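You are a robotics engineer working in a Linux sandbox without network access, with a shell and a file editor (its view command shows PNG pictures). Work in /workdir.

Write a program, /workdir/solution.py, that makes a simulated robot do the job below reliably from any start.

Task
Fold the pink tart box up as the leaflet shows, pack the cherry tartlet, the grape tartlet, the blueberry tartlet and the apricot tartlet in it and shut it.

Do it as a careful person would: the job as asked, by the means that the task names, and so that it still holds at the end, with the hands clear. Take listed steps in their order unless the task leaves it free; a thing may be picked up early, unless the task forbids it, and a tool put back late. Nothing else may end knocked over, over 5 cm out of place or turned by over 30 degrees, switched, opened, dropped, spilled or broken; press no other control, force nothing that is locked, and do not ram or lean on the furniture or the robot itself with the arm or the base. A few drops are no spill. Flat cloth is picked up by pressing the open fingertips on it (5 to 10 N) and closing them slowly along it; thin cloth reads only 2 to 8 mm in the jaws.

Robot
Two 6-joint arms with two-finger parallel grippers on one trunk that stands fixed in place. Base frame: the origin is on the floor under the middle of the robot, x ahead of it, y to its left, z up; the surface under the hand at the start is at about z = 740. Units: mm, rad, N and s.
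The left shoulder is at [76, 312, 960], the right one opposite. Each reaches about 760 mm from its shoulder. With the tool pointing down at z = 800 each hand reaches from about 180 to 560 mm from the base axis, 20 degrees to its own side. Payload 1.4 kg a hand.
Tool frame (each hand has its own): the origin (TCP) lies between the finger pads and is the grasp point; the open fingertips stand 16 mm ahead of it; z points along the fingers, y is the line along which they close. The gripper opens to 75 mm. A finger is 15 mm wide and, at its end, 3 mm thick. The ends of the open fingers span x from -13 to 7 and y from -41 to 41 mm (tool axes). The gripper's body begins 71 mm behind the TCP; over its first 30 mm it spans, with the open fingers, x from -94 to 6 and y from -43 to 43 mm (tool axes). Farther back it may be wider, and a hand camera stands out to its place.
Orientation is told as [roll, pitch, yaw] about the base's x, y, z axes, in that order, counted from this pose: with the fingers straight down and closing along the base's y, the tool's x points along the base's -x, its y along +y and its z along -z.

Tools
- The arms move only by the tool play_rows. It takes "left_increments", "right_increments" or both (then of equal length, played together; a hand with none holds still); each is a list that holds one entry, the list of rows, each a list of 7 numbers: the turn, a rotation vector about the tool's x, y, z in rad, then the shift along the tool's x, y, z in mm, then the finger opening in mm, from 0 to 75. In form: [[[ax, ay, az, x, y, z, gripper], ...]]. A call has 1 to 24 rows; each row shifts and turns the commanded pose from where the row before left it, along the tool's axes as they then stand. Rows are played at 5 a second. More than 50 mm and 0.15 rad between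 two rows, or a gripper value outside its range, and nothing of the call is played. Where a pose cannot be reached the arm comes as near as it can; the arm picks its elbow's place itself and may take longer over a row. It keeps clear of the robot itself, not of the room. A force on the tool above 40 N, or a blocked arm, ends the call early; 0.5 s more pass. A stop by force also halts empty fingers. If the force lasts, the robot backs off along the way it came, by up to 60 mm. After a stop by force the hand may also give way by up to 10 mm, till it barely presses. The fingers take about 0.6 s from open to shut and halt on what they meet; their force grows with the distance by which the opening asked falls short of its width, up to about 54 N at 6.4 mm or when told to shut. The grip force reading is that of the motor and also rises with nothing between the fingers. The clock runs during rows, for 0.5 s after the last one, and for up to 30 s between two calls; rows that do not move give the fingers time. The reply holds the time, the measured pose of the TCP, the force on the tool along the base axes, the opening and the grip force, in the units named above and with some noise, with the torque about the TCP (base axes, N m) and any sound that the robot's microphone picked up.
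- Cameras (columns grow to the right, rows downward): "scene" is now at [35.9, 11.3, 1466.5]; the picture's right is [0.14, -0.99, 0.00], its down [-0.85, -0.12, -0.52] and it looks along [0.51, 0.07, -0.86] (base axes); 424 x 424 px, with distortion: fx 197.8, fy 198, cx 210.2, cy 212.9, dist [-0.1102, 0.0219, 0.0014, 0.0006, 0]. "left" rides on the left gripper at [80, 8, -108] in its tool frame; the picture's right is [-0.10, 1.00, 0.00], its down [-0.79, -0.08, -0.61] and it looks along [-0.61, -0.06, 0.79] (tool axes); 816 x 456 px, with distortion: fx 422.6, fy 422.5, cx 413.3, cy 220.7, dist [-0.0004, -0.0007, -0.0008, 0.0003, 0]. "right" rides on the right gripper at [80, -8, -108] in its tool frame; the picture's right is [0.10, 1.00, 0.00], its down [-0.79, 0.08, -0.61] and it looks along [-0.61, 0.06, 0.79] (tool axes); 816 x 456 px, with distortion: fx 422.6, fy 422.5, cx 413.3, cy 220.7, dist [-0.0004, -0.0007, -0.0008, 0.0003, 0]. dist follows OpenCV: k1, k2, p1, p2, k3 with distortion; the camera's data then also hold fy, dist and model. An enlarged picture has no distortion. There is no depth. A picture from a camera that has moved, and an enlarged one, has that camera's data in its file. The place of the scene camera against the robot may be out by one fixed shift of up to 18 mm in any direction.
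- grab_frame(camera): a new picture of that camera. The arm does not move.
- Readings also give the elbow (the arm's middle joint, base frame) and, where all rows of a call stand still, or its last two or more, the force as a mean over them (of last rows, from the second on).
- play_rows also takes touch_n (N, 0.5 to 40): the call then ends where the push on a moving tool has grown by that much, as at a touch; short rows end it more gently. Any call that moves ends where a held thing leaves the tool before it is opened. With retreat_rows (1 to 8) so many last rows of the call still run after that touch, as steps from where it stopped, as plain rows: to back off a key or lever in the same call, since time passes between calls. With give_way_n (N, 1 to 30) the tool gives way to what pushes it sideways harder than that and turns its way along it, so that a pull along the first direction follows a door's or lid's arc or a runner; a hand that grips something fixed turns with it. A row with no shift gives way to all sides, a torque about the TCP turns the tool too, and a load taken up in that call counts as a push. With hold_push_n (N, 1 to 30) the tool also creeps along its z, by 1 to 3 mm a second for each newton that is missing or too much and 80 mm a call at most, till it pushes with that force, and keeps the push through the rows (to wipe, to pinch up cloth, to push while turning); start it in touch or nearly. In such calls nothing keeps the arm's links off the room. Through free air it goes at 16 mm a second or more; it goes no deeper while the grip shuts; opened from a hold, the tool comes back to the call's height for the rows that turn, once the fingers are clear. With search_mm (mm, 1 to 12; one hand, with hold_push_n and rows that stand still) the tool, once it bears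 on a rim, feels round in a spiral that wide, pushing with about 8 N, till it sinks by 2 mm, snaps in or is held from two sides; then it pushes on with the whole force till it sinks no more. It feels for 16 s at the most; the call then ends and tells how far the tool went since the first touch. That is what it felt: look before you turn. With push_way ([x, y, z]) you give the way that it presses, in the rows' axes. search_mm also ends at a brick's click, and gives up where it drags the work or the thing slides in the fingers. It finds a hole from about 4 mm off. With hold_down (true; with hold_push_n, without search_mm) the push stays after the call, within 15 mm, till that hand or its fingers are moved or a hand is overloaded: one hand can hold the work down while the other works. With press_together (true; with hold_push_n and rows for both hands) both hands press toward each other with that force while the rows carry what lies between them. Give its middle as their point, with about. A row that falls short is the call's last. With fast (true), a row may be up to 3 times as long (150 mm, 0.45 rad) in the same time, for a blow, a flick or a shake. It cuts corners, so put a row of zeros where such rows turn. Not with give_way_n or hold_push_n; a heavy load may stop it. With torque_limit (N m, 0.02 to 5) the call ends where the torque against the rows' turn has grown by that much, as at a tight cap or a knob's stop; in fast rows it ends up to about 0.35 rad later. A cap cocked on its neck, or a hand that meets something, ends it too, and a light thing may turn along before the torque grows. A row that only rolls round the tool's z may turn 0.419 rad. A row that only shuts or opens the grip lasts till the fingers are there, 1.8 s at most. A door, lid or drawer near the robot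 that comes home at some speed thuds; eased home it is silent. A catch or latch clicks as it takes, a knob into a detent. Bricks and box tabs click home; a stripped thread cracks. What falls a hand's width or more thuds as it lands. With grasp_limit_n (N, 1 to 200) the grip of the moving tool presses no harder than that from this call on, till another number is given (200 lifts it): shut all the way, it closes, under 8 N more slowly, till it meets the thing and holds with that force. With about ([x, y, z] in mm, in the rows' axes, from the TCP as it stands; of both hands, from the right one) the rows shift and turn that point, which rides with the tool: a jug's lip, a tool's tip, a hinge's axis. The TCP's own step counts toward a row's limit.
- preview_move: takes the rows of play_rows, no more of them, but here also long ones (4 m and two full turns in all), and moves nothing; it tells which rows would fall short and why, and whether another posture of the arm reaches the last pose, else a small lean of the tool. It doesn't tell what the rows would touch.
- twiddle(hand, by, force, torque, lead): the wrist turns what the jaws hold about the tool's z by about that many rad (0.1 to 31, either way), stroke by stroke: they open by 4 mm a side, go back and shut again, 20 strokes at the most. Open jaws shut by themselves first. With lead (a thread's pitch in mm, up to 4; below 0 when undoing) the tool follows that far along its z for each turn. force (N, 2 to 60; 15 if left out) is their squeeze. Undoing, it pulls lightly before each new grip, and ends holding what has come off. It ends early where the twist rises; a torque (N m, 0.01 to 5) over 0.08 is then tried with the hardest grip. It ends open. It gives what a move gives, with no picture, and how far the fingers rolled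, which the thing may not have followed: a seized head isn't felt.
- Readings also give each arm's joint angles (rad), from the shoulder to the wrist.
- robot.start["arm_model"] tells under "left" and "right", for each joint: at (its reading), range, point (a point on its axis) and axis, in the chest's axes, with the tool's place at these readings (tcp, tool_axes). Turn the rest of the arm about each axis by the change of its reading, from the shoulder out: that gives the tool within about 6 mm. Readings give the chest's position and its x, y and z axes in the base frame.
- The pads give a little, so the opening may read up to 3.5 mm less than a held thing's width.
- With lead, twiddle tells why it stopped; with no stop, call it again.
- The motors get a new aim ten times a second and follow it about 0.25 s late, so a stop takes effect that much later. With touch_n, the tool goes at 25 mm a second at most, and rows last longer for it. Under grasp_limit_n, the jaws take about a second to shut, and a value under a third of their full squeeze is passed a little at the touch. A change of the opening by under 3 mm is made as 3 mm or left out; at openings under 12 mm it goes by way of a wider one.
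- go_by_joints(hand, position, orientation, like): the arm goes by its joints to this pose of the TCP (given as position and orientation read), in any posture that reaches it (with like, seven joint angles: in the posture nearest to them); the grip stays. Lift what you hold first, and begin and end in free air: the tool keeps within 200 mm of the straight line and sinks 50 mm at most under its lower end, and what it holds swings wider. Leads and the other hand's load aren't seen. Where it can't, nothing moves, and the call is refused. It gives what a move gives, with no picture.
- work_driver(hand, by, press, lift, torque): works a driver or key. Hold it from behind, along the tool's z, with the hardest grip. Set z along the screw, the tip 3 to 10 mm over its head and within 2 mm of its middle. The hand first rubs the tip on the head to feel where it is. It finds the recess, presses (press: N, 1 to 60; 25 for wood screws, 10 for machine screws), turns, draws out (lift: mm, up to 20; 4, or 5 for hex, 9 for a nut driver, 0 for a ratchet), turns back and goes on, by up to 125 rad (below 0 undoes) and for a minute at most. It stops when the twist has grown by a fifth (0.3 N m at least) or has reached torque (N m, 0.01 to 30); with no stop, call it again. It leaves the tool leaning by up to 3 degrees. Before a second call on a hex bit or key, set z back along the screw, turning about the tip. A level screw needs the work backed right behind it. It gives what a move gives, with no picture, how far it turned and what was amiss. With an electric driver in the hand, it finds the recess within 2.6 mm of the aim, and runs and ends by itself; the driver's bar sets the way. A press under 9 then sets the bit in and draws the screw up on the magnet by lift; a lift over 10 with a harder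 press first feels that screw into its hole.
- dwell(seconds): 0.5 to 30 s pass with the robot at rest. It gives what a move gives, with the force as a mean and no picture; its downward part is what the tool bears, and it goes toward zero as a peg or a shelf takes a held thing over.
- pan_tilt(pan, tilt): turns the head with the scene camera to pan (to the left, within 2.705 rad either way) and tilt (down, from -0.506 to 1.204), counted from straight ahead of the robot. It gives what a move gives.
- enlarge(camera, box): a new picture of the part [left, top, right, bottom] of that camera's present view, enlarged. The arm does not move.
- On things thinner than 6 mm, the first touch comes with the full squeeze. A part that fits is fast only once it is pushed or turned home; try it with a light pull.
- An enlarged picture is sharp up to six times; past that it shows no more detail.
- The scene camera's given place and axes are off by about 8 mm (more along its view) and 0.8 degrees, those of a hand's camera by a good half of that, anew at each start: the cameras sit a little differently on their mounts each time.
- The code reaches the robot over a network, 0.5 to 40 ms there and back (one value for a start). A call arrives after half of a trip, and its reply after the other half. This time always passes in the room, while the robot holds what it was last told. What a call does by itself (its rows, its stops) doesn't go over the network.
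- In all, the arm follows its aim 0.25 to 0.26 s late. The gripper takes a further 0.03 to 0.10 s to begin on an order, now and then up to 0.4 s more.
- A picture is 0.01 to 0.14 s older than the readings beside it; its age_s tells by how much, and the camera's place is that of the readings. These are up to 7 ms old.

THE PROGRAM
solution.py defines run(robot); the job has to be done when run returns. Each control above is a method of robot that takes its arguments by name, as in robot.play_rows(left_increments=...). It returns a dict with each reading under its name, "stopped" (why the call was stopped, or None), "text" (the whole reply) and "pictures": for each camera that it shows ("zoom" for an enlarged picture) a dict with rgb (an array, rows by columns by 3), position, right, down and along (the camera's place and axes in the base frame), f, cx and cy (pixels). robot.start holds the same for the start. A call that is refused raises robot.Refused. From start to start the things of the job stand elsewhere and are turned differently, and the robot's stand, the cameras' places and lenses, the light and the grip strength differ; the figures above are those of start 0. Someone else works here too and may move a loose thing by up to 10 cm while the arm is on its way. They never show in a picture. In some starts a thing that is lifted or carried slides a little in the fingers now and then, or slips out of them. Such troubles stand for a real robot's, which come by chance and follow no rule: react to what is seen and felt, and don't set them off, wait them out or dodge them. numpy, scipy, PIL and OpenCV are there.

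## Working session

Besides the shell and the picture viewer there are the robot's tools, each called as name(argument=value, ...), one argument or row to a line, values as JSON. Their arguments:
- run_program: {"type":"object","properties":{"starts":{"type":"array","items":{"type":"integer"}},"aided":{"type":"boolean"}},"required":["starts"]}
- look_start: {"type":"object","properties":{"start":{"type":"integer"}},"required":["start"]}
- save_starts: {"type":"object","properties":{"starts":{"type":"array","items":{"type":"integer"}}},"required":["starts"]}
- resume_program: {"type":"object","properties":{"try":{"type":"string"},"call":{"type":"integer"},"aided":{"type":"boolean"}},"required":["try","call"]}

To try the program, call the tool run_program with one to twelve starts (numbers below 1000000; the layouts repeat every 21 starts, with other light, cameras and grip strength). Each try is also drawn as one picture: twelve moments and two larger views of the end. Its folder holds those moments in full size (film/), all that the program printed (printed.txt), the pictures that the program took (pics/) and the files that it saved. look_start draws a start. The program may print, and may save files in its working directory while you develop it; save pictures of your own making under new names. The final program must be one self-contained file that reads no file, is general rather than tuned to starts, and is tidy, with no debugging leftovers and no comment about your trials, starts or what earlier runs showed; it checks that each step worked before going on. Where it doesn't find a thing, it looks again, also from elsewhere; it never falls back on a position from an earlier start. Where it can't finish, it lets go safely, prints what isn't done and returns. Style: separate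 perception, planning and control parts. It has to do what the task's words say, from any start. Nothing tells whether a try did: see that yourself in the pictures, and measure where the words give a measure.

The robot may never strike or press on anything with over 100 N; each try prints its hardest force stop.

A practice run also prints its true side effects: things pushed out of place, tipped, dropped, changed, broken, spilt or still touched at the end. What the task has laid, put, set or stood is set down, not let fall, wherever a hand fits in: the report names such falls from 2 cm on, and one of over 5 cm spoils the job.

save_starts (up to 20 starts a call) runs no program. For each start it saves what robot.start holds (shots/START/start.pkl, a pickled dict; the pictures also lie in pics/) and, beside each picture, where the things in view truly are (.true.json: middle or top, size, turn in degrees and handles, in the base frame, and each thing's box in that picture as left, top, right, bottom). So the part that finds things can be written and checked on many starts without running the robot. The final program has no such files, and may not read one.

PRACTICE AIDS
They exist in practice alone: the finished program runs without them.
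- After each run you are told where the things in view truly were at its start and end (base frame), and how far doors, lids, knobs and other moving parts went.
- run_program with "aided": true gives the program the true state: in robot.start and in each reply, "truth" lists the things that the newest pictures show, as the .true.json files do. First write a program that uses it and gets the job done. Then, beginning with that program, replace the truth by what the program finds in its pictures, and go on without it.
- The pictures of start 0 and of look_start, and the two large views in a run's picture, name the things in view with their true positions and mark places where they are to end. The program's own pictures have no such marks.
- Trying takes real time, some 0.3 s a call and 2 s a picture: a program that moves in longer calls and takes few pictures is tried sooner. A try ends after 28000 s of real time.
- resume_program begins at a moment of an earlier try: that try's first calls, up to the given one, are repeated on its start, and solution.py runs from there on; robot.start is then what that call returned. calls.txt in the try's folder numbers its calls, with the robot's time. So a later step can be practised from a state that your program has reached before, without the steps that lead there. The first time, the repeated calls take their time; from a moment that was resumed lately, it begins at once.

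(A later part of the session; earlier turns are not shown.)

```bash
cd /workdir && cat src/e_job.py
```

```text
# ======================================================================================
# The job
# ======================================================================================

PARKED = {hand: pose(turn([0, -0.1, 0]) @ POINTING_DOWN, (230, s * 430, 950)) for hand, s in (("left", 1), ("right", -1))}
VIEWS = {"right": [((-90, -60, 190), (0.2, 0.05, -1), (-1, 0, 0)), ((-60, -60, 100), (0.1, 0.1, -1), (-1, 0, 0)),
                   ((-40, 0, 70), (0.3, 0.2, -1), (-0.3, -1, 0)), ((-60, -20, 70), (0.1, 0.3, -1), (-0.5, 1, 0))],
         "left": [((-70, 120, 190), (0.3, -0.4, -1), (-1, 0.3, 0)), ((-40, 100, 100), (0.3, -0.3, -1), (-1, 0.3, 0)),
                  ((-40, 70, 70), (0.3, -0.5, -1), (0, 1, 0)), ((-60, 80, 70), (0.4, -0.3, -1), (-1, -0.4, 0))]}
SURVEYS = [at_tartlet(vec(*place), lean, heading) for place, lean, heading in (
    ((265, 240, 990), -0.05, 0), ((400, 150, 930), 0, -0.3), ((400, 320, 930), 0, 0), ((330, 40, 900), 0, -0.7))]


def settings(creases, low, high):
    """Candidate angles of creases that bend alike."""
    return [dict.fromkeys(creases, angle) for angle in np.arange(low, high, 0.035 / len(creases))]


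class Job:
    def __init__(self, robot):
        self.motion = Motion(robot)
        self.arms, self.tracker = self.motion.arms, self.motion.tracker
        self.eyes = Eyes(robot, self.arms, self.tracker)
        self.loose, self.packed = {}, {}

    def at(self, place, z, x, point=TIP):
        return pointing(self.tracker.box(), place, z, x, point)

    def angle(self, *creases):
        return sum(self.tracker.angles()[crease] for crease in creases)

    def park(self, hand):
        if np.linalg.norm(self.motion.aim(hand)[:3, 3] - PARKED[hand][:3, 3]) > 50:
            self.motion.travel(hand, PARKED[hand])

    def recover(self, hand):
        """After a move that was cut short: let go, rise, and make the commanded pose known again."""
        self.motion.get_clear(hand, min(WIDEST, self.arms[hand].opening + 20))

    # ---- getting ready ----

    def find_box(self):
        for hand in HANDS:
            self.motion.jump(hand, self.motion.posture(hand, PARKED[hand]))
        for point in ((400, -40), (400, -300), (400, 300)):
            self.eyes.turn_head(point)
            if self.eyes.see_blank():
                return
        raise Failed("the flat box was not found")

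    def calibrate(self, hand):
        """Learn an arm's errors from several views of the box."""
        for k, view in enumerate(VIEWS[hand]):
            self.motion.travel(hand, self.at(*view), WIDEST)
            self.eyes.look(hand) if k else self.eyes.check_mount(hand)

    def slide_box(self, goal, within=10):
        """Draw the box over the table by two fingertips pressed on its base."""
        motion = self.motion
        for attempt in range(6):
            way, yaw = vec(*goal, TABLE) - self.tracker.box()[:3, 3], self.tracker.get("box")[5]
            if max(np.linalg.norm(way), 180 * abs(yaw)) < within * (1 if attempt < 3 else 2):
                return self.park("right") if attempt else None
            self.park("left")
            flat = max(self.tracker.get("creases")) < 0.05
            first, above = (self.at((0, -62 if flat else -25, z), -EZ, -EX) for z in (3, 14))
            twist = np.clip(-yaw, -0.5, 0.5)
            last = pose(position=1.25 * way + 4 * unit(way)) @ turn_about(self.tracker.box()[:3, 3], EZ * twist) @ first
            motion.travel("right", above, WIDEST)
            motion.move("right", Step(first, speed=30), Step(first, push=-8 * EZ, rows=3),
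                        Step(first, push=4 * unit(way) - 9 * EZ), Step(last, push=5 * unit(way) - 9 * EZ, speed=70, rows=2))
            after = motion.tool("right")
            motion.move("right", Step(pose(position=EZ * 3) @ after, rows=2), Step(pose(position=EZ * 90) @ after))
            if flat:
                self.park("right")
                if not self.eyes.see_blank():
                    break
            else:
                self.tracker.box_may_move(3 + 0.15 * np.linalg.norm(way), 0.04 + 0.3 * abs(twist), (*way[:2], twist))
                motion.travel("right", self.at(*VIEWS["right"][0]))
                self.eyes.look("right")
        raise Failed("the box could not be drawn into reach")

    # ---- folding with one hand ----

    def pinch_side(self, crease, along):
        """Which way round the right hand stands at a crease, and how far it can tilt there."""
        def room(tool):
            q = self.motion.posture("right", tool)
            return -1 if q is None else self.arms["right"].chain.margin(q)

        pinches = [Pinch(self.tracker.panels(), crease, along, side) for side in (1, -1)]
        pinch = max(pinches, key=lambda pinch: min(room(pinch.tool(0, WIDEST, -22, 78)), room(pinch.tool(0.45, 55, -32, 3))))
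        tilts = [tilt for tilt in np.arange(0.4, 0.85, 0.02) if room(pinch.tool(tilt, 45, -32, 3)) > 0.13]
        if not tilts:
            raise Failed(f"the {crease} is out of reach")
        return pinch.side, tilts[-1]

    def prise(self, pinch, width, steepest):
        """Pinch a flat panel between its edge and a fingertip at its crease, and tilt it up."""
        motion, arm, press, top = self.motion, self.arms["right"], 19, min(steepest, 0.75)
        opening = min(WIDEST, width + 20)
        motion.move("right", pinch.step(-0.05, opening, -13, 14, speed=60), pinch.step(-0.06, opening, -13, 2, speed=20),
                    pinch.step(-0.06, opening, -13, press=press, moment=-0.3, rows=3))
        motion.move("right", pinch.step(-0.06, opening - 8, -9, press=press, moment=-0.3, grip=0, rows=7), grasp_limit_n=20)
        if arm.opening > width - 1:
            x = self.foot_at(pinch) + arm.opening - width
            motion.move("right", pinch.step(-0.06, width - 2, x, press=11, moment=-0.3, grip=width - 6, rows=3),
                        pinch.step(-0.06, width - 2, x, press=press, moment=-0.3, grip=width - 6, rows=3), grasp_limit_n=25)
        opening, x = arm.opening, self.foot_at(pinch)
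        motion.move("right", pinch.step(top, opening, x, 5, press + 3, grip=opening - 12, rows=6), grasp_limit_n=20)
        self.leave(pinch, top, x, press)

    def foot_at(self, pinch):
        return apply(np.linalg.inv(pinch.frame) @ self.motion.tool("right"), pinch.foot(self.arms["right"].opening))[0]

    def tilt_up(self, pinch, width, rest, steepest):
        """Take a low panel lightly by its edge and tilt it up, while the jaws follow it."""
        motion, arm, press, foot = self.motion, self.arms["right"], 19, widest_foot(width, rest)
        motion.move("right", *self.descent(pinch, LEVEL, foot), pinch.step(LEVEL, WIDEST, -foot, press=press, rows=3))
        motion.move("right", pinch.step(LEVEL, WIDEST - 5, -foot, press=press, grip=WIDEST - 22, rows=6), grasp_limit_n=9)
        x, tilt, planned = self.foot_at(pinch), LEVEL, arm.opening
        for tilt, gap in plan_tilt(width, rest, planned - width * np.cos(rest), steepest):
            opening, planned = arm.opening + gap - planned, gap
            motion.move("right", pinch.step(tilt, opening, x, press=press + 5 * tilt, grip=opening - 8, rows=4))
        motion.call("dwell", seconds=2)
        self.leave(pinch, tilt, x, press)

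    def fold_over(self, pinch, crease, width, rest, bend, steepest):
        """Take a panel that stands well off the table, and fold it as far towards a bend as the hand can."""
        motion, press, foot = self.motion, 18, widest_foot(width, rest)
        motion.move("right", *self.descent(pinch, LEVEL, foot), pinch.step(LEVEL, WIDEST, -foot, press=press, rows=3))
        rows = plan_fold(width, rest, foot, bend, steepest)
        motion.move("right", *(pinch.step(tilt, gap, -foot, press=press, grip=grip,
                                          moment=crease_moment(crease, angle, rest) * (1 + foot * np.cos(angle) / lever))
                               for (tilt, gap, angle, lever), grip in zip(rows[1:], in_steps([row[1] for row in rows[1:]], WIDEST))),
                    grasp_limit_n=200)
        motion.call("dwell", seconds=4)
        back = [pinch.step(tilt, gap + 6, -foot, press=press) for tilt, gap, angle, _ in rows[-2::-2] if angle > 1.9]
        if back:
            motion.move("right", *back)
        self.leave(pinch, rows[-1][0] if not back else 0.5, -foot, press)

    def descent(self, pinch, tilt, foot):
        return [pinch.step(tilt, WIDEST, 5 - foot, 18, speed=70), pinch.step(tilt, WIDEST, 3 - foot, 9, speed=30),
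                pinch.step(tilt, WIDEST, -foot, 3, speed=20)]

    def ascent(self, pinch, tilt, x):
        return [pinch.step(tilt, WIDEST, x, 6, rows=2), pinch.step(tilt, WIDEST, x + 3, 16), pinch.step(0, WIDEST, x + 3, 70, speed=120)]

    def leave(self, pinch, tilt, x, press):
        """Let a panel spring back while the foot still holds the card down, then rise."""
        opening = self.arms["right"].opening
        self.motion.move("right", pinch.step(tilt, opening + 6, x, press=press, grip=min(WIDEST, opening + 16), rows=2),
                         pinch.step(tilt / 2, WIDEST, x, press=press, rows=3), *self.ascent(pinch, tilt / 2, x), grasp_limit_n=200)

    def crease(self, creases, along, width, wanted, enough):
        """Bend a panel in stages until it rests at about the wanted angle."""
        candidates, crease = (), creases[0]
        for _ in range(12):
            side, steepest = self.pinch_side(crease, along)
            self.motion.travel("right", Pinch(self.tracker.panels(), crease, along, side).tool(0, WIDEST, -22, 78), WIDEST)
            self.eyes.look("right", candidates)
            rest, pinch = self.angle(*creases), Pinch(self.tracker.panels(), crease, along, side)
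            if rest > enough:
                return
            try:
                if rest < 0.1:
                    self.prise(pinch, width, steepest)
                elif rest < 0.75:
                    self.tilt_up(pinch, width, rest, steepest)
                else:
                    self.fold_over(pinch, crease, width, rest, bend_for(wanted - 0.12), steepest)
            except Failed as trouble:
                print(f"{crease}: {trouble}")
                self.recover("right")
            self.tracker.box_may_move(6, 0.04)
            candidates = settings(creases, rest / len(creases) - 0.2, 2.1 / len(creases))
        raise Failed(f"the {crease} does not stay up")

    # ---- folding with both hands ----

    def placed(self, place, rotation, point=TIP):
        return self.tracker.box() @ pose(rotation, np.asarray(place, float) - rotation @ point)

    def hold(self, hand, place, rotation):
        """Press the card onto the table with shut fingers."""
        above, down = (self.placed((*place, z), rotation) for z in (16, 3))
        self.motion.travel(hand, above, 0)
        self.motion.move(hand, Step(down, speed=30), Step(down, push=-20 * EZ, rows=4))

    def let_go(self, hand):
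        tool = self.motion.tool(hand)
        self.motion.move(hand, Step(pose(position=EZ * 3) @ tool, rows=3), Step(pose(position=EZ * 75) @ tool))

    def press_side(self, side, rotation):
        """Sweep a raised side wall over with the right hand's shut fingers and press its crease."""
        motion, outward = self.motion, np.sign(PANELS[side].middle[0]) * EX
        motion.travel("right", self.placed((HALF_WIDTH + 50) * outward + (0, -20, 75), rotation), 0)
        self.eyes.look("right")
        steps = plan_sweep(self.tracker.box(), self.tracker.angles(), [side], ((HALF_WIDTH + 37) * outward[0], -20), lambda _: rotation, 2.78)
        first = self.shifted(steps[0].tool, 10 * outward)
        motion.move("right", Step(self.shifted(first, 40 * EZ)), Step(first, speed=70))
        reached = motion.follow("right", steps, 24, 4)
        motion.call("dwell", seconds=4)
        motion.retrace("right", steps[-9:len(reached)])
        tool = motion.aim("right")
        motion.move("right", Step(self.shifted(tool, 14 * outward)), Step(self.shifted(tool, 20 * outward + 50 * EZ)))
        self.eyes.look("right", settings([side], 1.0, 1.9))

    def side_pose(self, side, angle, along, height=14):
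        return astride(self.tracker.box(), side, angle, along, height, -0.3, 1)

    def grip_side(self, side, angle, along):
        """Take a side wall between the right hand's jaws and hold it at an angle."""
        self.motion.travel("right", self.side_pose(side, angle, along, 75), 50)
        self.motion.move("right", Step(self.side_pose(side, angle, along), speed=70))
        self.motion.settle("right", self.side_pose(side, angle, along), 2)
        self.motion.squeeze("right", 0, 30, 7)
        self.tracker.expect(side, angle, 0.05)
        self.tracker.box_may_move(3, 0.03)

    def leave_side(self):
        tool = self.motion.aim("right")
        self.motion.move("right", Step(tool, rows=2))
        self.motion.squeeze("right", 40)
        self.motion.move("right", Step(pose(position=EZ * 70) @ tool))

    def turn_ear(self, hand, ear, rotation):
        motion, candidates = self.motion, ()
        for _ in range(4):
            motion.travel(hand, plan_ear(self.tracker.box(), self.tracker.angles(), ear, rotation, 2.65)[0][0].tool, 0)
            self.eyes.look(hand, candidates)
            if self.angle(ear) > 1.2:
                return
            approach, push, leave = plan_ear(self.tracker.box(), self.tracker.angles(), ear, rotation, 2.65)
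            motion.move(hand, *approach)
            motion.follow(hand, push, 10)
            motion.call("dwell", seconds=3)
            motion.move(hand, *leave)
            self.tracker.box_may_move(2, 0.02)
            candidates = settings([ear], self.angle(ear) - 0.2, 1.9)
        raise Failed(f"the {ear} does not stay in")

    def shifted(self, tool, way):
        """A pose moved by a way that is told in box axes."""
        return pose(position=self.tracker.box()[:3, :3] @ way) @ tool

    def look_at_start(self, hand, plan, above=70):
        """Look from above the start of a plan, and plan anew."""
        self.motion.travel(hand, self.shifted(plan()[0].tool, EZ * above), plan()[0].opening)
        self.eyes.look(hand)
        return plan()

    def back_out(self, steps):
        """Take the left hand back through steps and away from the front wall."""
        self.motion.retrace("left", steps)
        tool = self.motion.aim("left")
        self.motion.move("left", Step(self.shifted(tool, vec(0, 50, 3))), Step(self.shifted(tool, vec(0, 50, 80))))

    def raise_front(self):
        """The right hand lifts the box by a side wall, so that the left one gets under the inner wall's end."""
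        motion = self.motion
        self.grip_side("near side", np.pi / 2, 0)
        steps = self.look_at_start("left", lambda: plan_raise(self.tracker.box(), self.tracker.angles(), 1.5))
        low = motion.aim("right")
        motion.move("left", steps[0])
        motion.move("right", Step(pose(position=EZ * 64) @ low, speed=60))
        motion.follow("left", steps[1:3], 10, 3)
        motion.move("right", Step(low, speed=60), Step(low, push=-12 * EZ, rows=3))
        motion.follow("left", steps[3:-1], 10)
        motion.follow("left", steps[-1:], 10, 3)
        motion.call("dwell", seconds=3)
        tool = motion.aim("left")
        motion.move("left", Step(self.shifted(tool, vec(0, 50, -10))), Step(self.shifted(tool, vec(20, 130, -10))))
        self.leave_side()
        self.eyes.look("left", settings(["front"], 0, 1.2))

    def seat_tabs(self, hand):
        """With the doubled front wall between the jaws: stroke it downwards, so that the tabs enter their slots, and open."""
        motion = self.motion
        motion.squeeze(hand, 0, 11, 4)
        tool = motion.tool(hand)
        low = pose(position=EZ * (TABLE + 9 - apply(tool, TIP)[2])) @ tool
        motion.move(hand, Step(tool, push=-10 * EZ, rows=2), Step(low, push=-22 * EZ, rows=4), Step(low, push=-22 * EZ, rows=2))
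        motion.move(hand, Step(motion.tool(hand), push=-6 * EZ, rows=2))
        motion.squeeze(hand, 30)

    def roll_front(self):
        motion = self.motion
        self.hold("right", (0, -35), leaning(-0.35))
        steps = self.look_at_start("left", lambda: plan_roll(self.tracker.box(), self.tracker.angles()))
        motion.move("left", Step(steps[0].tool, speed=60))
        reached = motion.follow("left", steps, 12, 7)
        if len(reached) == len(steps):
            for force in (12, 22, 35, 50):
                motion.squeeze("left", 0, force, 6)
                print('squeeze', force, self.arms['left'].opening, self.R.last['left_grip_force'], self.R.tr(True), self.R.last['stopped'])
                if self.arms["left"].opening < 11:
                    break
            self.seat_tabs("left")
            print('open', self.R.tr(True))
            motion.move("left", Step(self.placed((0, 83, 12), leaning(0, 0.4)), rows=2), Step(self.placed((0, 83, 80), leaning(0, 0.4))))
            self.let_go("right")
        else:
            self.back_out(steps[len(reached) // 2:len(reached) + 1])
        self.eyes.look("left")

    def press_rim(self):
        """Press the rim down with both fingertips, so that the tabs go home."""
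        motion = self.motion
        for attempt in range(3):
            if attempt:
                motion.travel("right", self.placed((0, 83, 75), leaning(0)), 45)
                motion.move("right", Step(self.placed((0, 83, 25), leaning(0)), speed=60))
                motion.squeeze("right", 0, 45, 7)
                self.seat_tabs("right")
            motion.travel("right", self.at((0, 80, 106), -EZ, -EY, TIP * EZ), WIDEST)
            self.eyes.look("right")
            above, down = (self.at((0, 80, z), -EZ, -EY, TIP * EZ) for z in (62, 52))
            motion.move("right", Step(above, speed=70))
            motion.settle("right", above)
            for force in (10, 20, 28):
                motion.move("right", Step(down, push=-force * EZ, rows=4))
                if motion.clicks and force > 10:
                    break
            self.let_go("right")
            if motion.clicks:
                return
        raise Failed("the front wall's tabs do not click home")

    def carry_lid(self):
        """Swing the lid and the back wall up by the far wing."""
        motion = self.motion
        steps = self.look_at_start("right", lambda: plan_carry(self.tracker.box(), self.tracker.angles(), 1.35, 0.2), 60)
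        motion.move("right", Step(steps[0].tool, 30, speed=60))
        motion.settle("right", steps[0].tool)
        motion.squeeze("right", 0, 14, 6)
        for step in steps[1:]:
            try:
                motion.follow("right", [step], 12)
            except Failed as trouble:
                print(trouble)
        motion.call("dwell", seconds=3)
        motion.retrace("right", steps[8:])
        motion.squeeze("right", 16)
        tool = motion.aim("right")
        motion.move("right", Step(tool @ pose(position=-60 * EZ)))
        self.eyes.look("right", settings(["back"], 0.2, 1.2))

    # ---- packing ----

    def see_tartlets(self, middle, span, with_box=False):
        """Look for tartlets with the left hand's camera.  Those in the box are noted in its axes."""
        found = self.eyes.see_tartlets(middle, span, with_box)
        for kind, rim in found.items():
            self.loose.pop(kind, None)
            self.packed.pop(kind, None)
            inside = apply(np.linalg.inv(self.tracker.box()), rim)
            if np.abs(inside[:2]).max() < HALF_WIDTH - 20:
                self.packed[kind] = inside
            else:
                self.loose[kind] = rim
        return found

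    def search_for(self, kind):
        for view in (*SURVEYS, viewing(apply(self.tracker.box(), (0, 0, 70)), 0.5, -0.9)):
            self.motion.travel("left", view, WIDEST, 110)
            if kind in self.see_tartlets(vec(420, 100), 400):
                return
        raise Failed(f"the {kind} tartlet was not found")

    def ways_to(self, rim, lean, opening, kind):
        """For each heading at which the left hand can lean so over a tartlet: the room that it has there."""
        chain, poses = self.arms["left"].chain, self.tracker.panels()
        rims = {**self.loose, **{other: apply(poses["base"], place) for other, place in self.packed.items()}}
        others = [place for other, place in rims.items() if other != kind]
        straight, ways = np.arctan2(*(rim - chain.points[0])[1::-1]), {}
        for offset in np.arange(-1.2, 1.21, 0.15):
            postures = [self.motion.posture("left", at_tartlet(rim, lean, straight + offset, above)) for above in (0, CARRIED)]
            if all(q is not None and chain.margin(q) > 0.12 and q[2] > 0.45 for q in postures):
                room = room_around(at_tartlet(rim, lean, straight + offset), opening, poses, others)
                ways[straight + offset] = min(room, 10) - abs(offset)
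        return ways

    def choose_grasp(self, kind, goal):
        """The hand's lean, and its headings when it takes a tartlet and when it sets it down."""
        choices = []
        for lean in np.arange(0, 0.66, 0.08):
            ways = self.ways_to(self.loose[kind], lean, 70, kind), self.ways_to(goal, lean, RELEASED, kind)
            if all(ways):
                choices.append((min(max(way.values()) for way in ways) - 4 * lean, lean, *(max(way, key=way.get) for way in ways)))
        if not choices:
            raise Failed(f"the {kind} tartlet is out of reach")
        print('  grasp', kind, np.round(max(choices), 2))
        return max(choices)[1:]

    def take_tartlet(self, kind, lean, heading):
        """Returns whether the tartlet was where it had been seen, and is now held."""
        motion, arm, expected = self.motion, self.arms["left"], self.loose.pop(kind)
        motion.travel("left", viewing(expected, lean, heading), WIDEST)
        for above, span, within in ((24, 140, 25), (0, 60, 8)):
            if kind not in self.see_tartlets(expected, span) or np.linalg.norm(self.loose[kind][:2] - expected[:2]) > within:
                return False
            expected = self.loose[kind]
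            motion.move("left", Step(at_tartlet(expected, lean, heading, above), 72, speed=50))
            motion.settle("left", at_tartlet(expected, lean, heading, above), 1.5, 2)
        motion.squeeze("left", RELEASED)
        for _ in range(5):
            before = arm.opening
            motion.squeeze("left", 0, GENTLE, 7)
            if before - arm.opening < 0.7:
                break
        print('  held', self.arms['left'].opening, self.R.last['left_grip_force'], self.R.tart(kind))
        del self.loose[kind]
        return 36 < arm.opening < 53

    def set_down_tartlet(self, kind, place, lean, heading):
        motion = self.motion

        def over_place(above):
            return at_tartlet(apply(self.tracker.box(), (*place, CARD + TART_HEIGHT)), lean, heading, above)

        lifted, hover = pose(position=EZ * 34) @ motion.aim("left"), over_place(CARRIED)
        way = np.linalg.norm((hover - lifted)[:2, 3])
        motion.move("left", Step(lifted, speed=50), Step(pose(position=-EZ * 10) @ blend(lifted, hover, max(1 - 170 / way, 0)), speed=110),
                    Step(pose(position=EZ * 4) @ blend(hover, pose(lifted[:3, :3], (*lifted[:2, 3], hover[2, 3])), min(130 / way, 1))), Step(hover, speed=80))
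        self.eyes.look("left")
        print('  over', self.R.tart(kind))
        motion.move("left", Step(over_place(24), speed=50))
        motion.settle("left", over_place(24), 1.5, 3)
        motion.move("left", Step(over_place(1), speed=30))
        motion.settle("left", over_place(0.5), 1.5, 2)
        print('  down', self.R.tart(kind))
        motion.squeeze("left", RELEASED, GENTLE, 4)
        rim = apply(self.tracker.box(), (*place, CARD + TART_HEIGHT))
        motion.move("left", Step(over_place(25), speed=40), Step(over_place(55), speed=70),
                    Step(viewing(rim + 10 * EZ, lean, heading), WIDEST), grasp_limit_n=200)
        self.see_tartlets(self.tracker.box()[:3, 3], 110, with_box=True)
        print('  set', self.R.tart(kind))

    def pack(self, kind, place):
        for _ in range(6):
            if kind not in self.loose and kind not in self.packed:
                self.search_for(kind)
            if kind in self.packed:
                return
            lean, taking, setting = self.choose_grasp(kind, apply(self.tracker.box(), (*place, CARD + TART_HEIGHT)))
            try:
                if self.take_tartlet(kind, lean, taking):
                    self.set_down_tartlet(kind, place, lean, setting)
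                else:
                    self.motion.squeeze("left", 72)
            except Failed as trouble:
                print(f"{kind} tartlet: {trouble}")
                self.loose.pop(kind, None)
                self.recover("left")
        raise Failed(f"the {kind} tartlet is not in the box")

    # ---- shutting ----

    def clamp_box(self):
        """Take the near side wall between the left hand's jaws and press the box onto the table by it."""
        motion = self.motion

        def tool():
            return astride(self.tracker.box(), "near side", np.pi / 2, 40, 33, 0.9, 1)

        motion.travel("left", self.shifted(tool(), vec(0, 25, 45)), 26)
        self.eyes.look("left")
        motion.move("left", Step(tool(), speed=60))
        motion.settle("left", tool(), 2)
        motion.squeeze("left", 0, 25, 6)
        motion.move("left", Step(tool(), push=-7 * EZ, rows=3))

    def unclamp_box(self):
        motion, tool = self.motion, self.motion.tool("left")
        motion.move("left", Step(tool, rows=3))
        motion.squeeze("left", 20)
        motion.move("left", Step(self.shifted(tool, vec(0, 25, 28))), Step(self.shifted(tool, vec(0, 110, 40))),
                    Step(self.placed((0, 170, 110), leaning(0.95))))

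    def lower_lid(self):
        motion = self.motion
        self.clamp_box()
        steps = plan_lower(self.tracker.box(), self.tracker.angles())
        motion.travel("right", self.shifted(steps[0].tool, vec(0, -35, 0)), 0, 190)
        reached = motion.follow("right", steps[:14], 10)
        self.unclamp_box()
        if len(reached + motion.follow("right", steps[len(reached):], 10)) < len(steps):
            raise Failed("the lid does not come down")
        self.tracker.expect("back", 1.53, 0.04)
        self.tracker.expect("lid", 1.22, 0.04)
        self.tracker.box_may_move(6, 0.04, (0, 3, 0))
        self.eyes.look("left")

    def lid_rise(self, lever):
        """How steeply the lid slopes up under the right hand's fingers."""
        level = on_lid(self.tracker.box(), self.tracker.angles(), 0, lever).tool
        return np.arcsin(np.clip((apply(self.motion.tool("right"), TIP) - apply(level, TIP))[2] / lever, -1, 1))

    def tuck_flap(self):
        motion, rise, lever = self.motion, 0.43, 100
        for deeper in (0, 3, -2, 6):
            motion.follow("right", [on_lid(self.tracker.box(), self.tracker.angles(), rise, lever)], 6, 2.5)
            self.tracker.expect("lid", np.pi / 2 - self.lid_rise(lever), 0.04)
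            first = plan_tuck(self.tracker.box(), self.tracker.angles(), rise, lever, deeper)[0][0][0]
            motion.move("left", Step(self.shifted(first.tool, vec(0, 30, 0)), 60))
            self.eyes.look("left")
            bending, lowering = plan_tuck(self.tracker.box(), self.tracker.angles(), rise, lever, deeper)
            motion.follow_both(bending, 8, 3.5)
            for left, right in lowering:
                motion.play({"left": motion.track_of("left", [left]), "right": motion.track_of("right", [right])}, trimmed=["left"])
            slope = self.lid_rise(lever)
            print('slope', slope)
            motion.move("right", on_lid(self.tracker.box(), self.tracker.angles(), slope, lever, 3))
            motion.move("left", Step(self.shifted(left.tool, vec(0, 60, 10)), rows=4))
            self.tracker.box_may_move(3, 0.02)
            if slope < 0.235:
                return
        raise Failed("the lid's flap does not go in")

    def press_lid(self):
        motion = self.motion
        steps = [on_lid(self.tracker.box(), self.tracker.angles(), rise, 100, 4) for rise in (0.12, 0.05, -0.01)]
        motion.follow("right", steps, 8, 2.5)
        motion.call("dwell", seconds=5)
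        motion.move("right", Step(self.shifted(steps[-1].tool, 3 * EZ), rows=3), Step(self.shifted(steps[-1].tool, vec(0, -90, 110))))
        motion.call("dwell", seconds=5)
        self.tracker.expect("lid", np.pi / 2, 0.04)
        self.tracker.expect("flap", np.pi / 2, 0.04)
        self.eyes.look("left")
```

```bash
cd /workdir && cat dev/e.py dev/dbg.py
```

```text
def prep(J):
    J.find_box(); J.calibrate('right')
    if type(J.R.r).__name__=='Fake': J.tracker.x[J.tracker.part['box'][:2]]=[397,-188]
    J.slide_box((397,-188)); J.park('right'); J.calibrate('left')
def sides(J):
    J.R.verbose=True
    J.hold('left',(0,168),leaning(0.5))
    for s in ('near','far'): J.crease([s+' side'],0,48.8,1.63,1.1)
    J.let_go('left')
def sides2(J):
    J.R.verbose=True
    J.park('right'); J.hold('left',(0,60),leaning(0.55,0.2))
    for s,rot in (('near',leaning(-0.15,0.2,-1.2)),('far',leaning(-0.2))):
        for _ in range(3):
            if J.angle(s+' side')<1.5: J.press_side(s+' side',rot)
    J.let_go('left'); J.park('left')
def ears(J):
    J.R.verbose=True; J.slide_box((397,-188),22)
    for s,rot in (('far',leaning(0.55,0.35)),('near',leaning(0.5,0,-0.6))):
        J.grip_side(s+' side',1.5,-45); J.turn_ear('left',s+' front ear',lambda a: rot); J.leave_side(); J.tracker.expect(s+' side',1.55,0.06)
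def pre(J):
    J.R.verbose=True
    for _ in range(3):
        if J.angle('front')<0.65: J.raise_front()
def roll(J):
    J.R.verbose=True; J.roll_front()
    if J.R.ang('inner')<70 and type(J.R.r).__name__!='Fake': raise Failed('roll')
def rim(J):
    J.R.verbose=True; J.park('left'); J.press_rim()
def bears(J):
    J.R.verbose=True; J.park('right'); J.hold('left',(0,12),leaning(0.48,0.2))
    for s,rot in (('near',leaning(-0.3,0,-0.8)),('far',leaning(-0.4,0.2))): J.turn_ear('right',s+' back ear',lambda a: rot)
def wings(J):
    J.let_go('left')
    for s in ('near','far'): J.crease([s+' wing'],-230,41.3,1.7,1.55)
def flap(J):
    J.crease(['flap'],-25,41.5,1.15,0.95)
def carry(J):
    J.slide_box((392,-185),32); J.hold('left',(-10,15),leaning(0.5,0.5,-0.8)); J.carry_lid()
def near(J):
    J.R.verbose=True; J.let_go('left'); J.park('left'); J.slide_box((380,-125),18); J.park('right')
def pack(J):
    J.R.verbose=True
    for k,p in zip(TARTLETS,PLACES): J.pack(k,p)
def lower(J):
    J.R.verbose=True; J.lower_lid()
def tuck(J):
    J.R.verbose=True; J.tuck_flap()
def press(J):
    J.R.verbose=True; J.press_lid()
STAGES=[prep,sides,sides2,ears,pre,roll,rim,bears,wings,flap,carry,near,pack,lower,tuck,press]
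def exp(J,n):
    for k in range(getattr(J,'stage',0),len(STAGES)):
        STAGES[k](J); J.stage=k+1; mark(J,STAGES[k].__name__)


# ---- development only ----
import pickle, time, os, builtins, sys, traceback
def print(*a):
    with open('out.txt','a') as f: builtins.print(*a,file=f)
TN={'near side':'right side','far side':'left side','near front ear':'right front ear','far front ear':'left front ear','near back ear':'right back ear','far back ear':'left back ear','front':'front wall','rim':'wall top','inner':'inner wall','back':'back wall','lid':'lid','flap':'lid flap','near wing':'right lid wing','far wing':'left lid wing'}
AID=True
def ab(n): return ''.join(w[0] for w in n.split()).upper() if ' ' in n else n
class Log:
    def __init__(s,robot):
        s.r=robot; s.log=[]; s.start=robot.start; s.Refused=robot.Refused; s.truth={}; s.clock=0; s.n=0; s.take(robot.start); s.said={}; s.verbose=False; s.last={}
    def take(s,r):
        s.now={t['name']:t for t in r.get('truth') or []}; s.truth.update(s.now); s.clock=r.get('clock',s.clock); s.last=r
    def __getattr__(s,n):
        f=getattr(s.r,n)
        def g(**k):
            r=f(**k); s.take(r); s.n+=1
            s.log.append((n,k,{a:b for a,b in r.items() if a not in('pictures','text')}))
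            for w in r.get('text','').split('\n'):
                if len(w)<300 and re.search('sound|heard|click|thud|microphone',w): print('   SOUND',s.n,w,[a for a in r if re.search('sound|hear|click|micro',a)])
            return r
        return g
    def tart(s,k):
        t=s.truth.get(k+' tartlet'); b=s.truth.get('pink tart box')
        if not t: return ''
        return f"{t['centre']} inbox{(vec(*t['centre'])-[*b['centre'][:2],740])@turn(EZ*np.radians(b['yaw']-180))} tilt{t['tilt']}"+('' if k+' tartlet' in s.now else ' (old)')
    def ang(s,k):
        t=s.truth.get('pink tart box '+TN[k]); return t['now'] if t else np.nan
    def tr(s,full=False):
        """what changed in the truth"""
        b=s.now.get('pink tart box'); o=''
        if b:
            t=f"({b['centre'][0]:.0f},{b['centre'][1]:.0f},{b['centre'][2]-740:.0f})y{(b['yaw']%360)-180:.0f}"+(f"t{b['tilt']}" if b['tilt'] else '')
            if full or t!=s.said.get('box'): o=t+' '
            s.said['box']=t
        for k,v in TN.items():
            t=s.now.get('pink tart box '+v)
            if t and (abs(t['now']-s.said.get(k,0))>0.9 or full and abs(t['now'])>1): o+=f"{ab(k)}={t['now']:.0f} "; s.said[k]=t['now']
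        return o
def overlay(T,cam,name):
    im=np.ascontiguousarray(cam.rgb.copy()); f=T.last_fit
    for p,ok in zip(f['pixels'],f['fits']): cv2.circle(im,tuple(np.round(p).astype(int)),1,(0,255,0) if ok else (0,0,255),-1)
    cv2.imwrite(name+'.jpg',im[...,::-1],[cv2.IMWRITE_JPEG_QUALITY,88])
def caller():
    for f in traceback.extract_stack()[::-1]:
        if f.name not in ('caller','play','move','follow','fit','look','look_from_head','check_mount','dplay','dfit'): return f.name
def state_of(J):
    return dict(T={k:v for k,v in J.tracker.__dict__.items() if k not in('chains','see_fingers')},arms={h:{k:v for k,v in a.__dict__.items() if k!='chain'} for h,a in J.arms.items()},wide=J.eyes.wide and J.eyes.wide.__dict__,
                chains={h:a.chain.__dict__ for h,a in J.arms.items()},job={k:v for k,v in J.__dict__.items() if k not in('motion','arms','tracker','eyes','R') and not callable(v)})
def restore(J,s):
    J.tracker.__dict__.update(s['T']); J.__dict__.update(s['job'])
    for h,a in J.arms.items(): a.__dict__.update(s['arms'][h]); a.chain.__dict__.update(s['chains'][h])
    J.eyes.wide=Camera.__new__(Camera); J.eyes.wide.__dict__.update(s['wide'])
def mark(J,tag=''):
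    R=J.R; pickle.dump(dict(state_of(J),n=R.n,truth=R.truth,clock=R.clock),open(f'cp{R.n}.pkl','wb')); print(f'== CP {R.n} t={R.clock:.0f} {tag} | {R.tr(True)}')
def resumed(J):
    """load the checkpoint that belongs to this moment"""
    import glob
    R=J.R
    if R.clock<1: return None
    for f in sorted(glob.glob('/workdir/runs/*/cp*.pkl'),reverse=True):
        s=pickle.load(open(f,'rb'))
        if abs(s['clock']-R.clock)<1.5 and abs(s['arms']['right']['opening']-R.start['right_opening'])<2 and np.abs(np.array(R.start['right_joint angles'])[Chain.USED]-s['arms']['right']['motors']).max()<0.012:
            restore(J,s); R.n=s['n']; R.truth={**s['truth'],**R.truth}; print('resumed',f); return s['n']
    raise SystemExit('no checkpoint '+str((R.clock,R.start['right_opening'],R.start['right_joint angles'])))
def instrument(J,R):
    J.R=R; M,E,T=J.motion,J.eyes,J.tracker; play,fit=M.play,E.fit; dry=type(R.r).__name__=='Fake'
    def dplay(tracks,free=False,**k):
        if dry: [R.r.low(T.links(h,q)[0],op) for h in tracks for q,_,op in tracks[h]]
        try: play(tracks,free,**k)
        finally:
            t=R.tr()
            if (not free and R.verbose) or ('=' in t):
                o=f'#{R.n} {caller()}'
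                for h in tracks:
                    a=M.arms[h]; Bi=np.linalg.inv(T.box()); to=Bi@M.tool(h); w=a.opening
                    tips=sorted((apply(to,TIP+s*EY*w/2) for s in (1,-1)),key=lambda p:np.linalg.norm(p[:2]-[0,-100]))
                    f=lambda v:'['+' '.join(f'{x:.0f}' for x in v)+']'
                    o+=f" {h[0]}"+(f(tips[0])+f(tips[1]) if w>8 else f(apply(to,TIP)))+f" e{f(apply(to,TIP)-apply(Bi@M.aim(h),TIP))} F{f(a.force)} g{w:.0f}/{R.last.get(h+'_grip_force',0):.0f}"
                print(o,'|',t)
    def dfit(cam,source,candidates=()):
        if dry:
            for k in (candidates[0] if candidates else ()): T.expect(k,DRY(k,T.angles()[k]),0.01)
            return 1,100
        pickle.dump(dict(state_of(J),cam=dict(cam.__dict__,rgb=cv2.imencode('.png',cam.rgb)[1]),source=source,candidates=candidates,truth={k:R.ang(k) for k in TN},box=R.truth.get('pink tart box')),open(f'look{R.n:04d}.pkl','wb'))
        if AID and R.truth:
            for k in TN:
                if np.isfinite(R.ang(k)) and abs(np.degrees(T.angles()[k])-R.ang(k))>1.5: T.expect(k,np.radians(R.ang(k)),0.015)
            tb=R.truth['pink tart box']; now=vec(*tb['centre'][:2],np.radians(tb['yaw']%360-180)); off=getattr(J,'gauge',None); idx=T.part['box'][[0,1,5]]
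            if off is not None and np.abs(now+off-T.x[idx]).dot([1,1,100])>6: T.x[idx]=now+off
            r=fit(cam,source,()); J.gauge=T.x[idx]-now
        else: r=fit(cam,source,candidates)
        if 1:
            overlay(T,cam,f'o{R.n:04d}_{source}'); b=T.get('box')
        bad=' '.join(f'{ab(k)}={np.degrees(v):.0f}/{R.ang(k):.0f}' for k,v in T.angles().items() if (candidates and k in candidates[0]) or abs(np.degrees(v)-R.ang(k))>3)
        tb=R.truth.get('pink tart box'); e=f"err({b[0]-tb['centre'][0]:.0f},{b[1]-tb['centre'][1]:.0f},{np.degrees(b[5])-(tb['yaw']%360-180):.0f})" if tb else f'est({b[0]:.0f},{b[1]:.0f},{np.degrees(b[5]):.0f})'
        print(f'  look#{R.n} {source[0]} {r[0]:.2f} {r[1]} {e} {bad}'+(' score' if candidates else ''))
        return r
    st=E.see_tartlets
    def dst(middle,span,with_box=False):
        if dry: return {k:getattr(J,'put',{}).get(k,vec(*R.truth[k+' tartlet']['centre'][:2],771)) for k in TARTLETS}
        f=st(middle,span,with_box)
        print(f'  tarts#{R.n}',*(f"{k[0]}{p.round().astype(int)}e{(p-R.truth.get(k+' tartlet',dict(centre=p))['centre']-9*EZ).round().astype(int)}" for k,p in f.items()))
        return f
    E.see_tartlets=dst
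    if dry:
        sd=J.set_down_tartlet
        def dsd(kind,place,*a):
            J.put={**getattr(J,'put',{}),kind:apply(T.box(),(*place,22))}; sd(kind,place,*a)
        J.set_down_tartlet=dsd
    M.play,E.fit=dplay,dfit
    if dry: T.see_fingers=lambda *a: 1
def DRY(k,a): return 0.7 if k=='front' else min(1.62,a*2+0.25)
def run(robot):
    np.set_printoptions(precision=2,suppress=True,linewidth=200)
    R=Log(robot); J=Job(R); instrument(J,R)
    try: exp(J,resumed(J))
    except Failed as e:
        print('FAILED',e,[f.name+':'+str(f.lineno) for f in traceback.extract_tb(e.__traceback__)][1:]); 
        if type(robot).__name__=='Fake': raise
    finally: pickle.dump(R.log,open('log.pkl','wb')); print('END',R.n,R.clock,R.tr(True))
```

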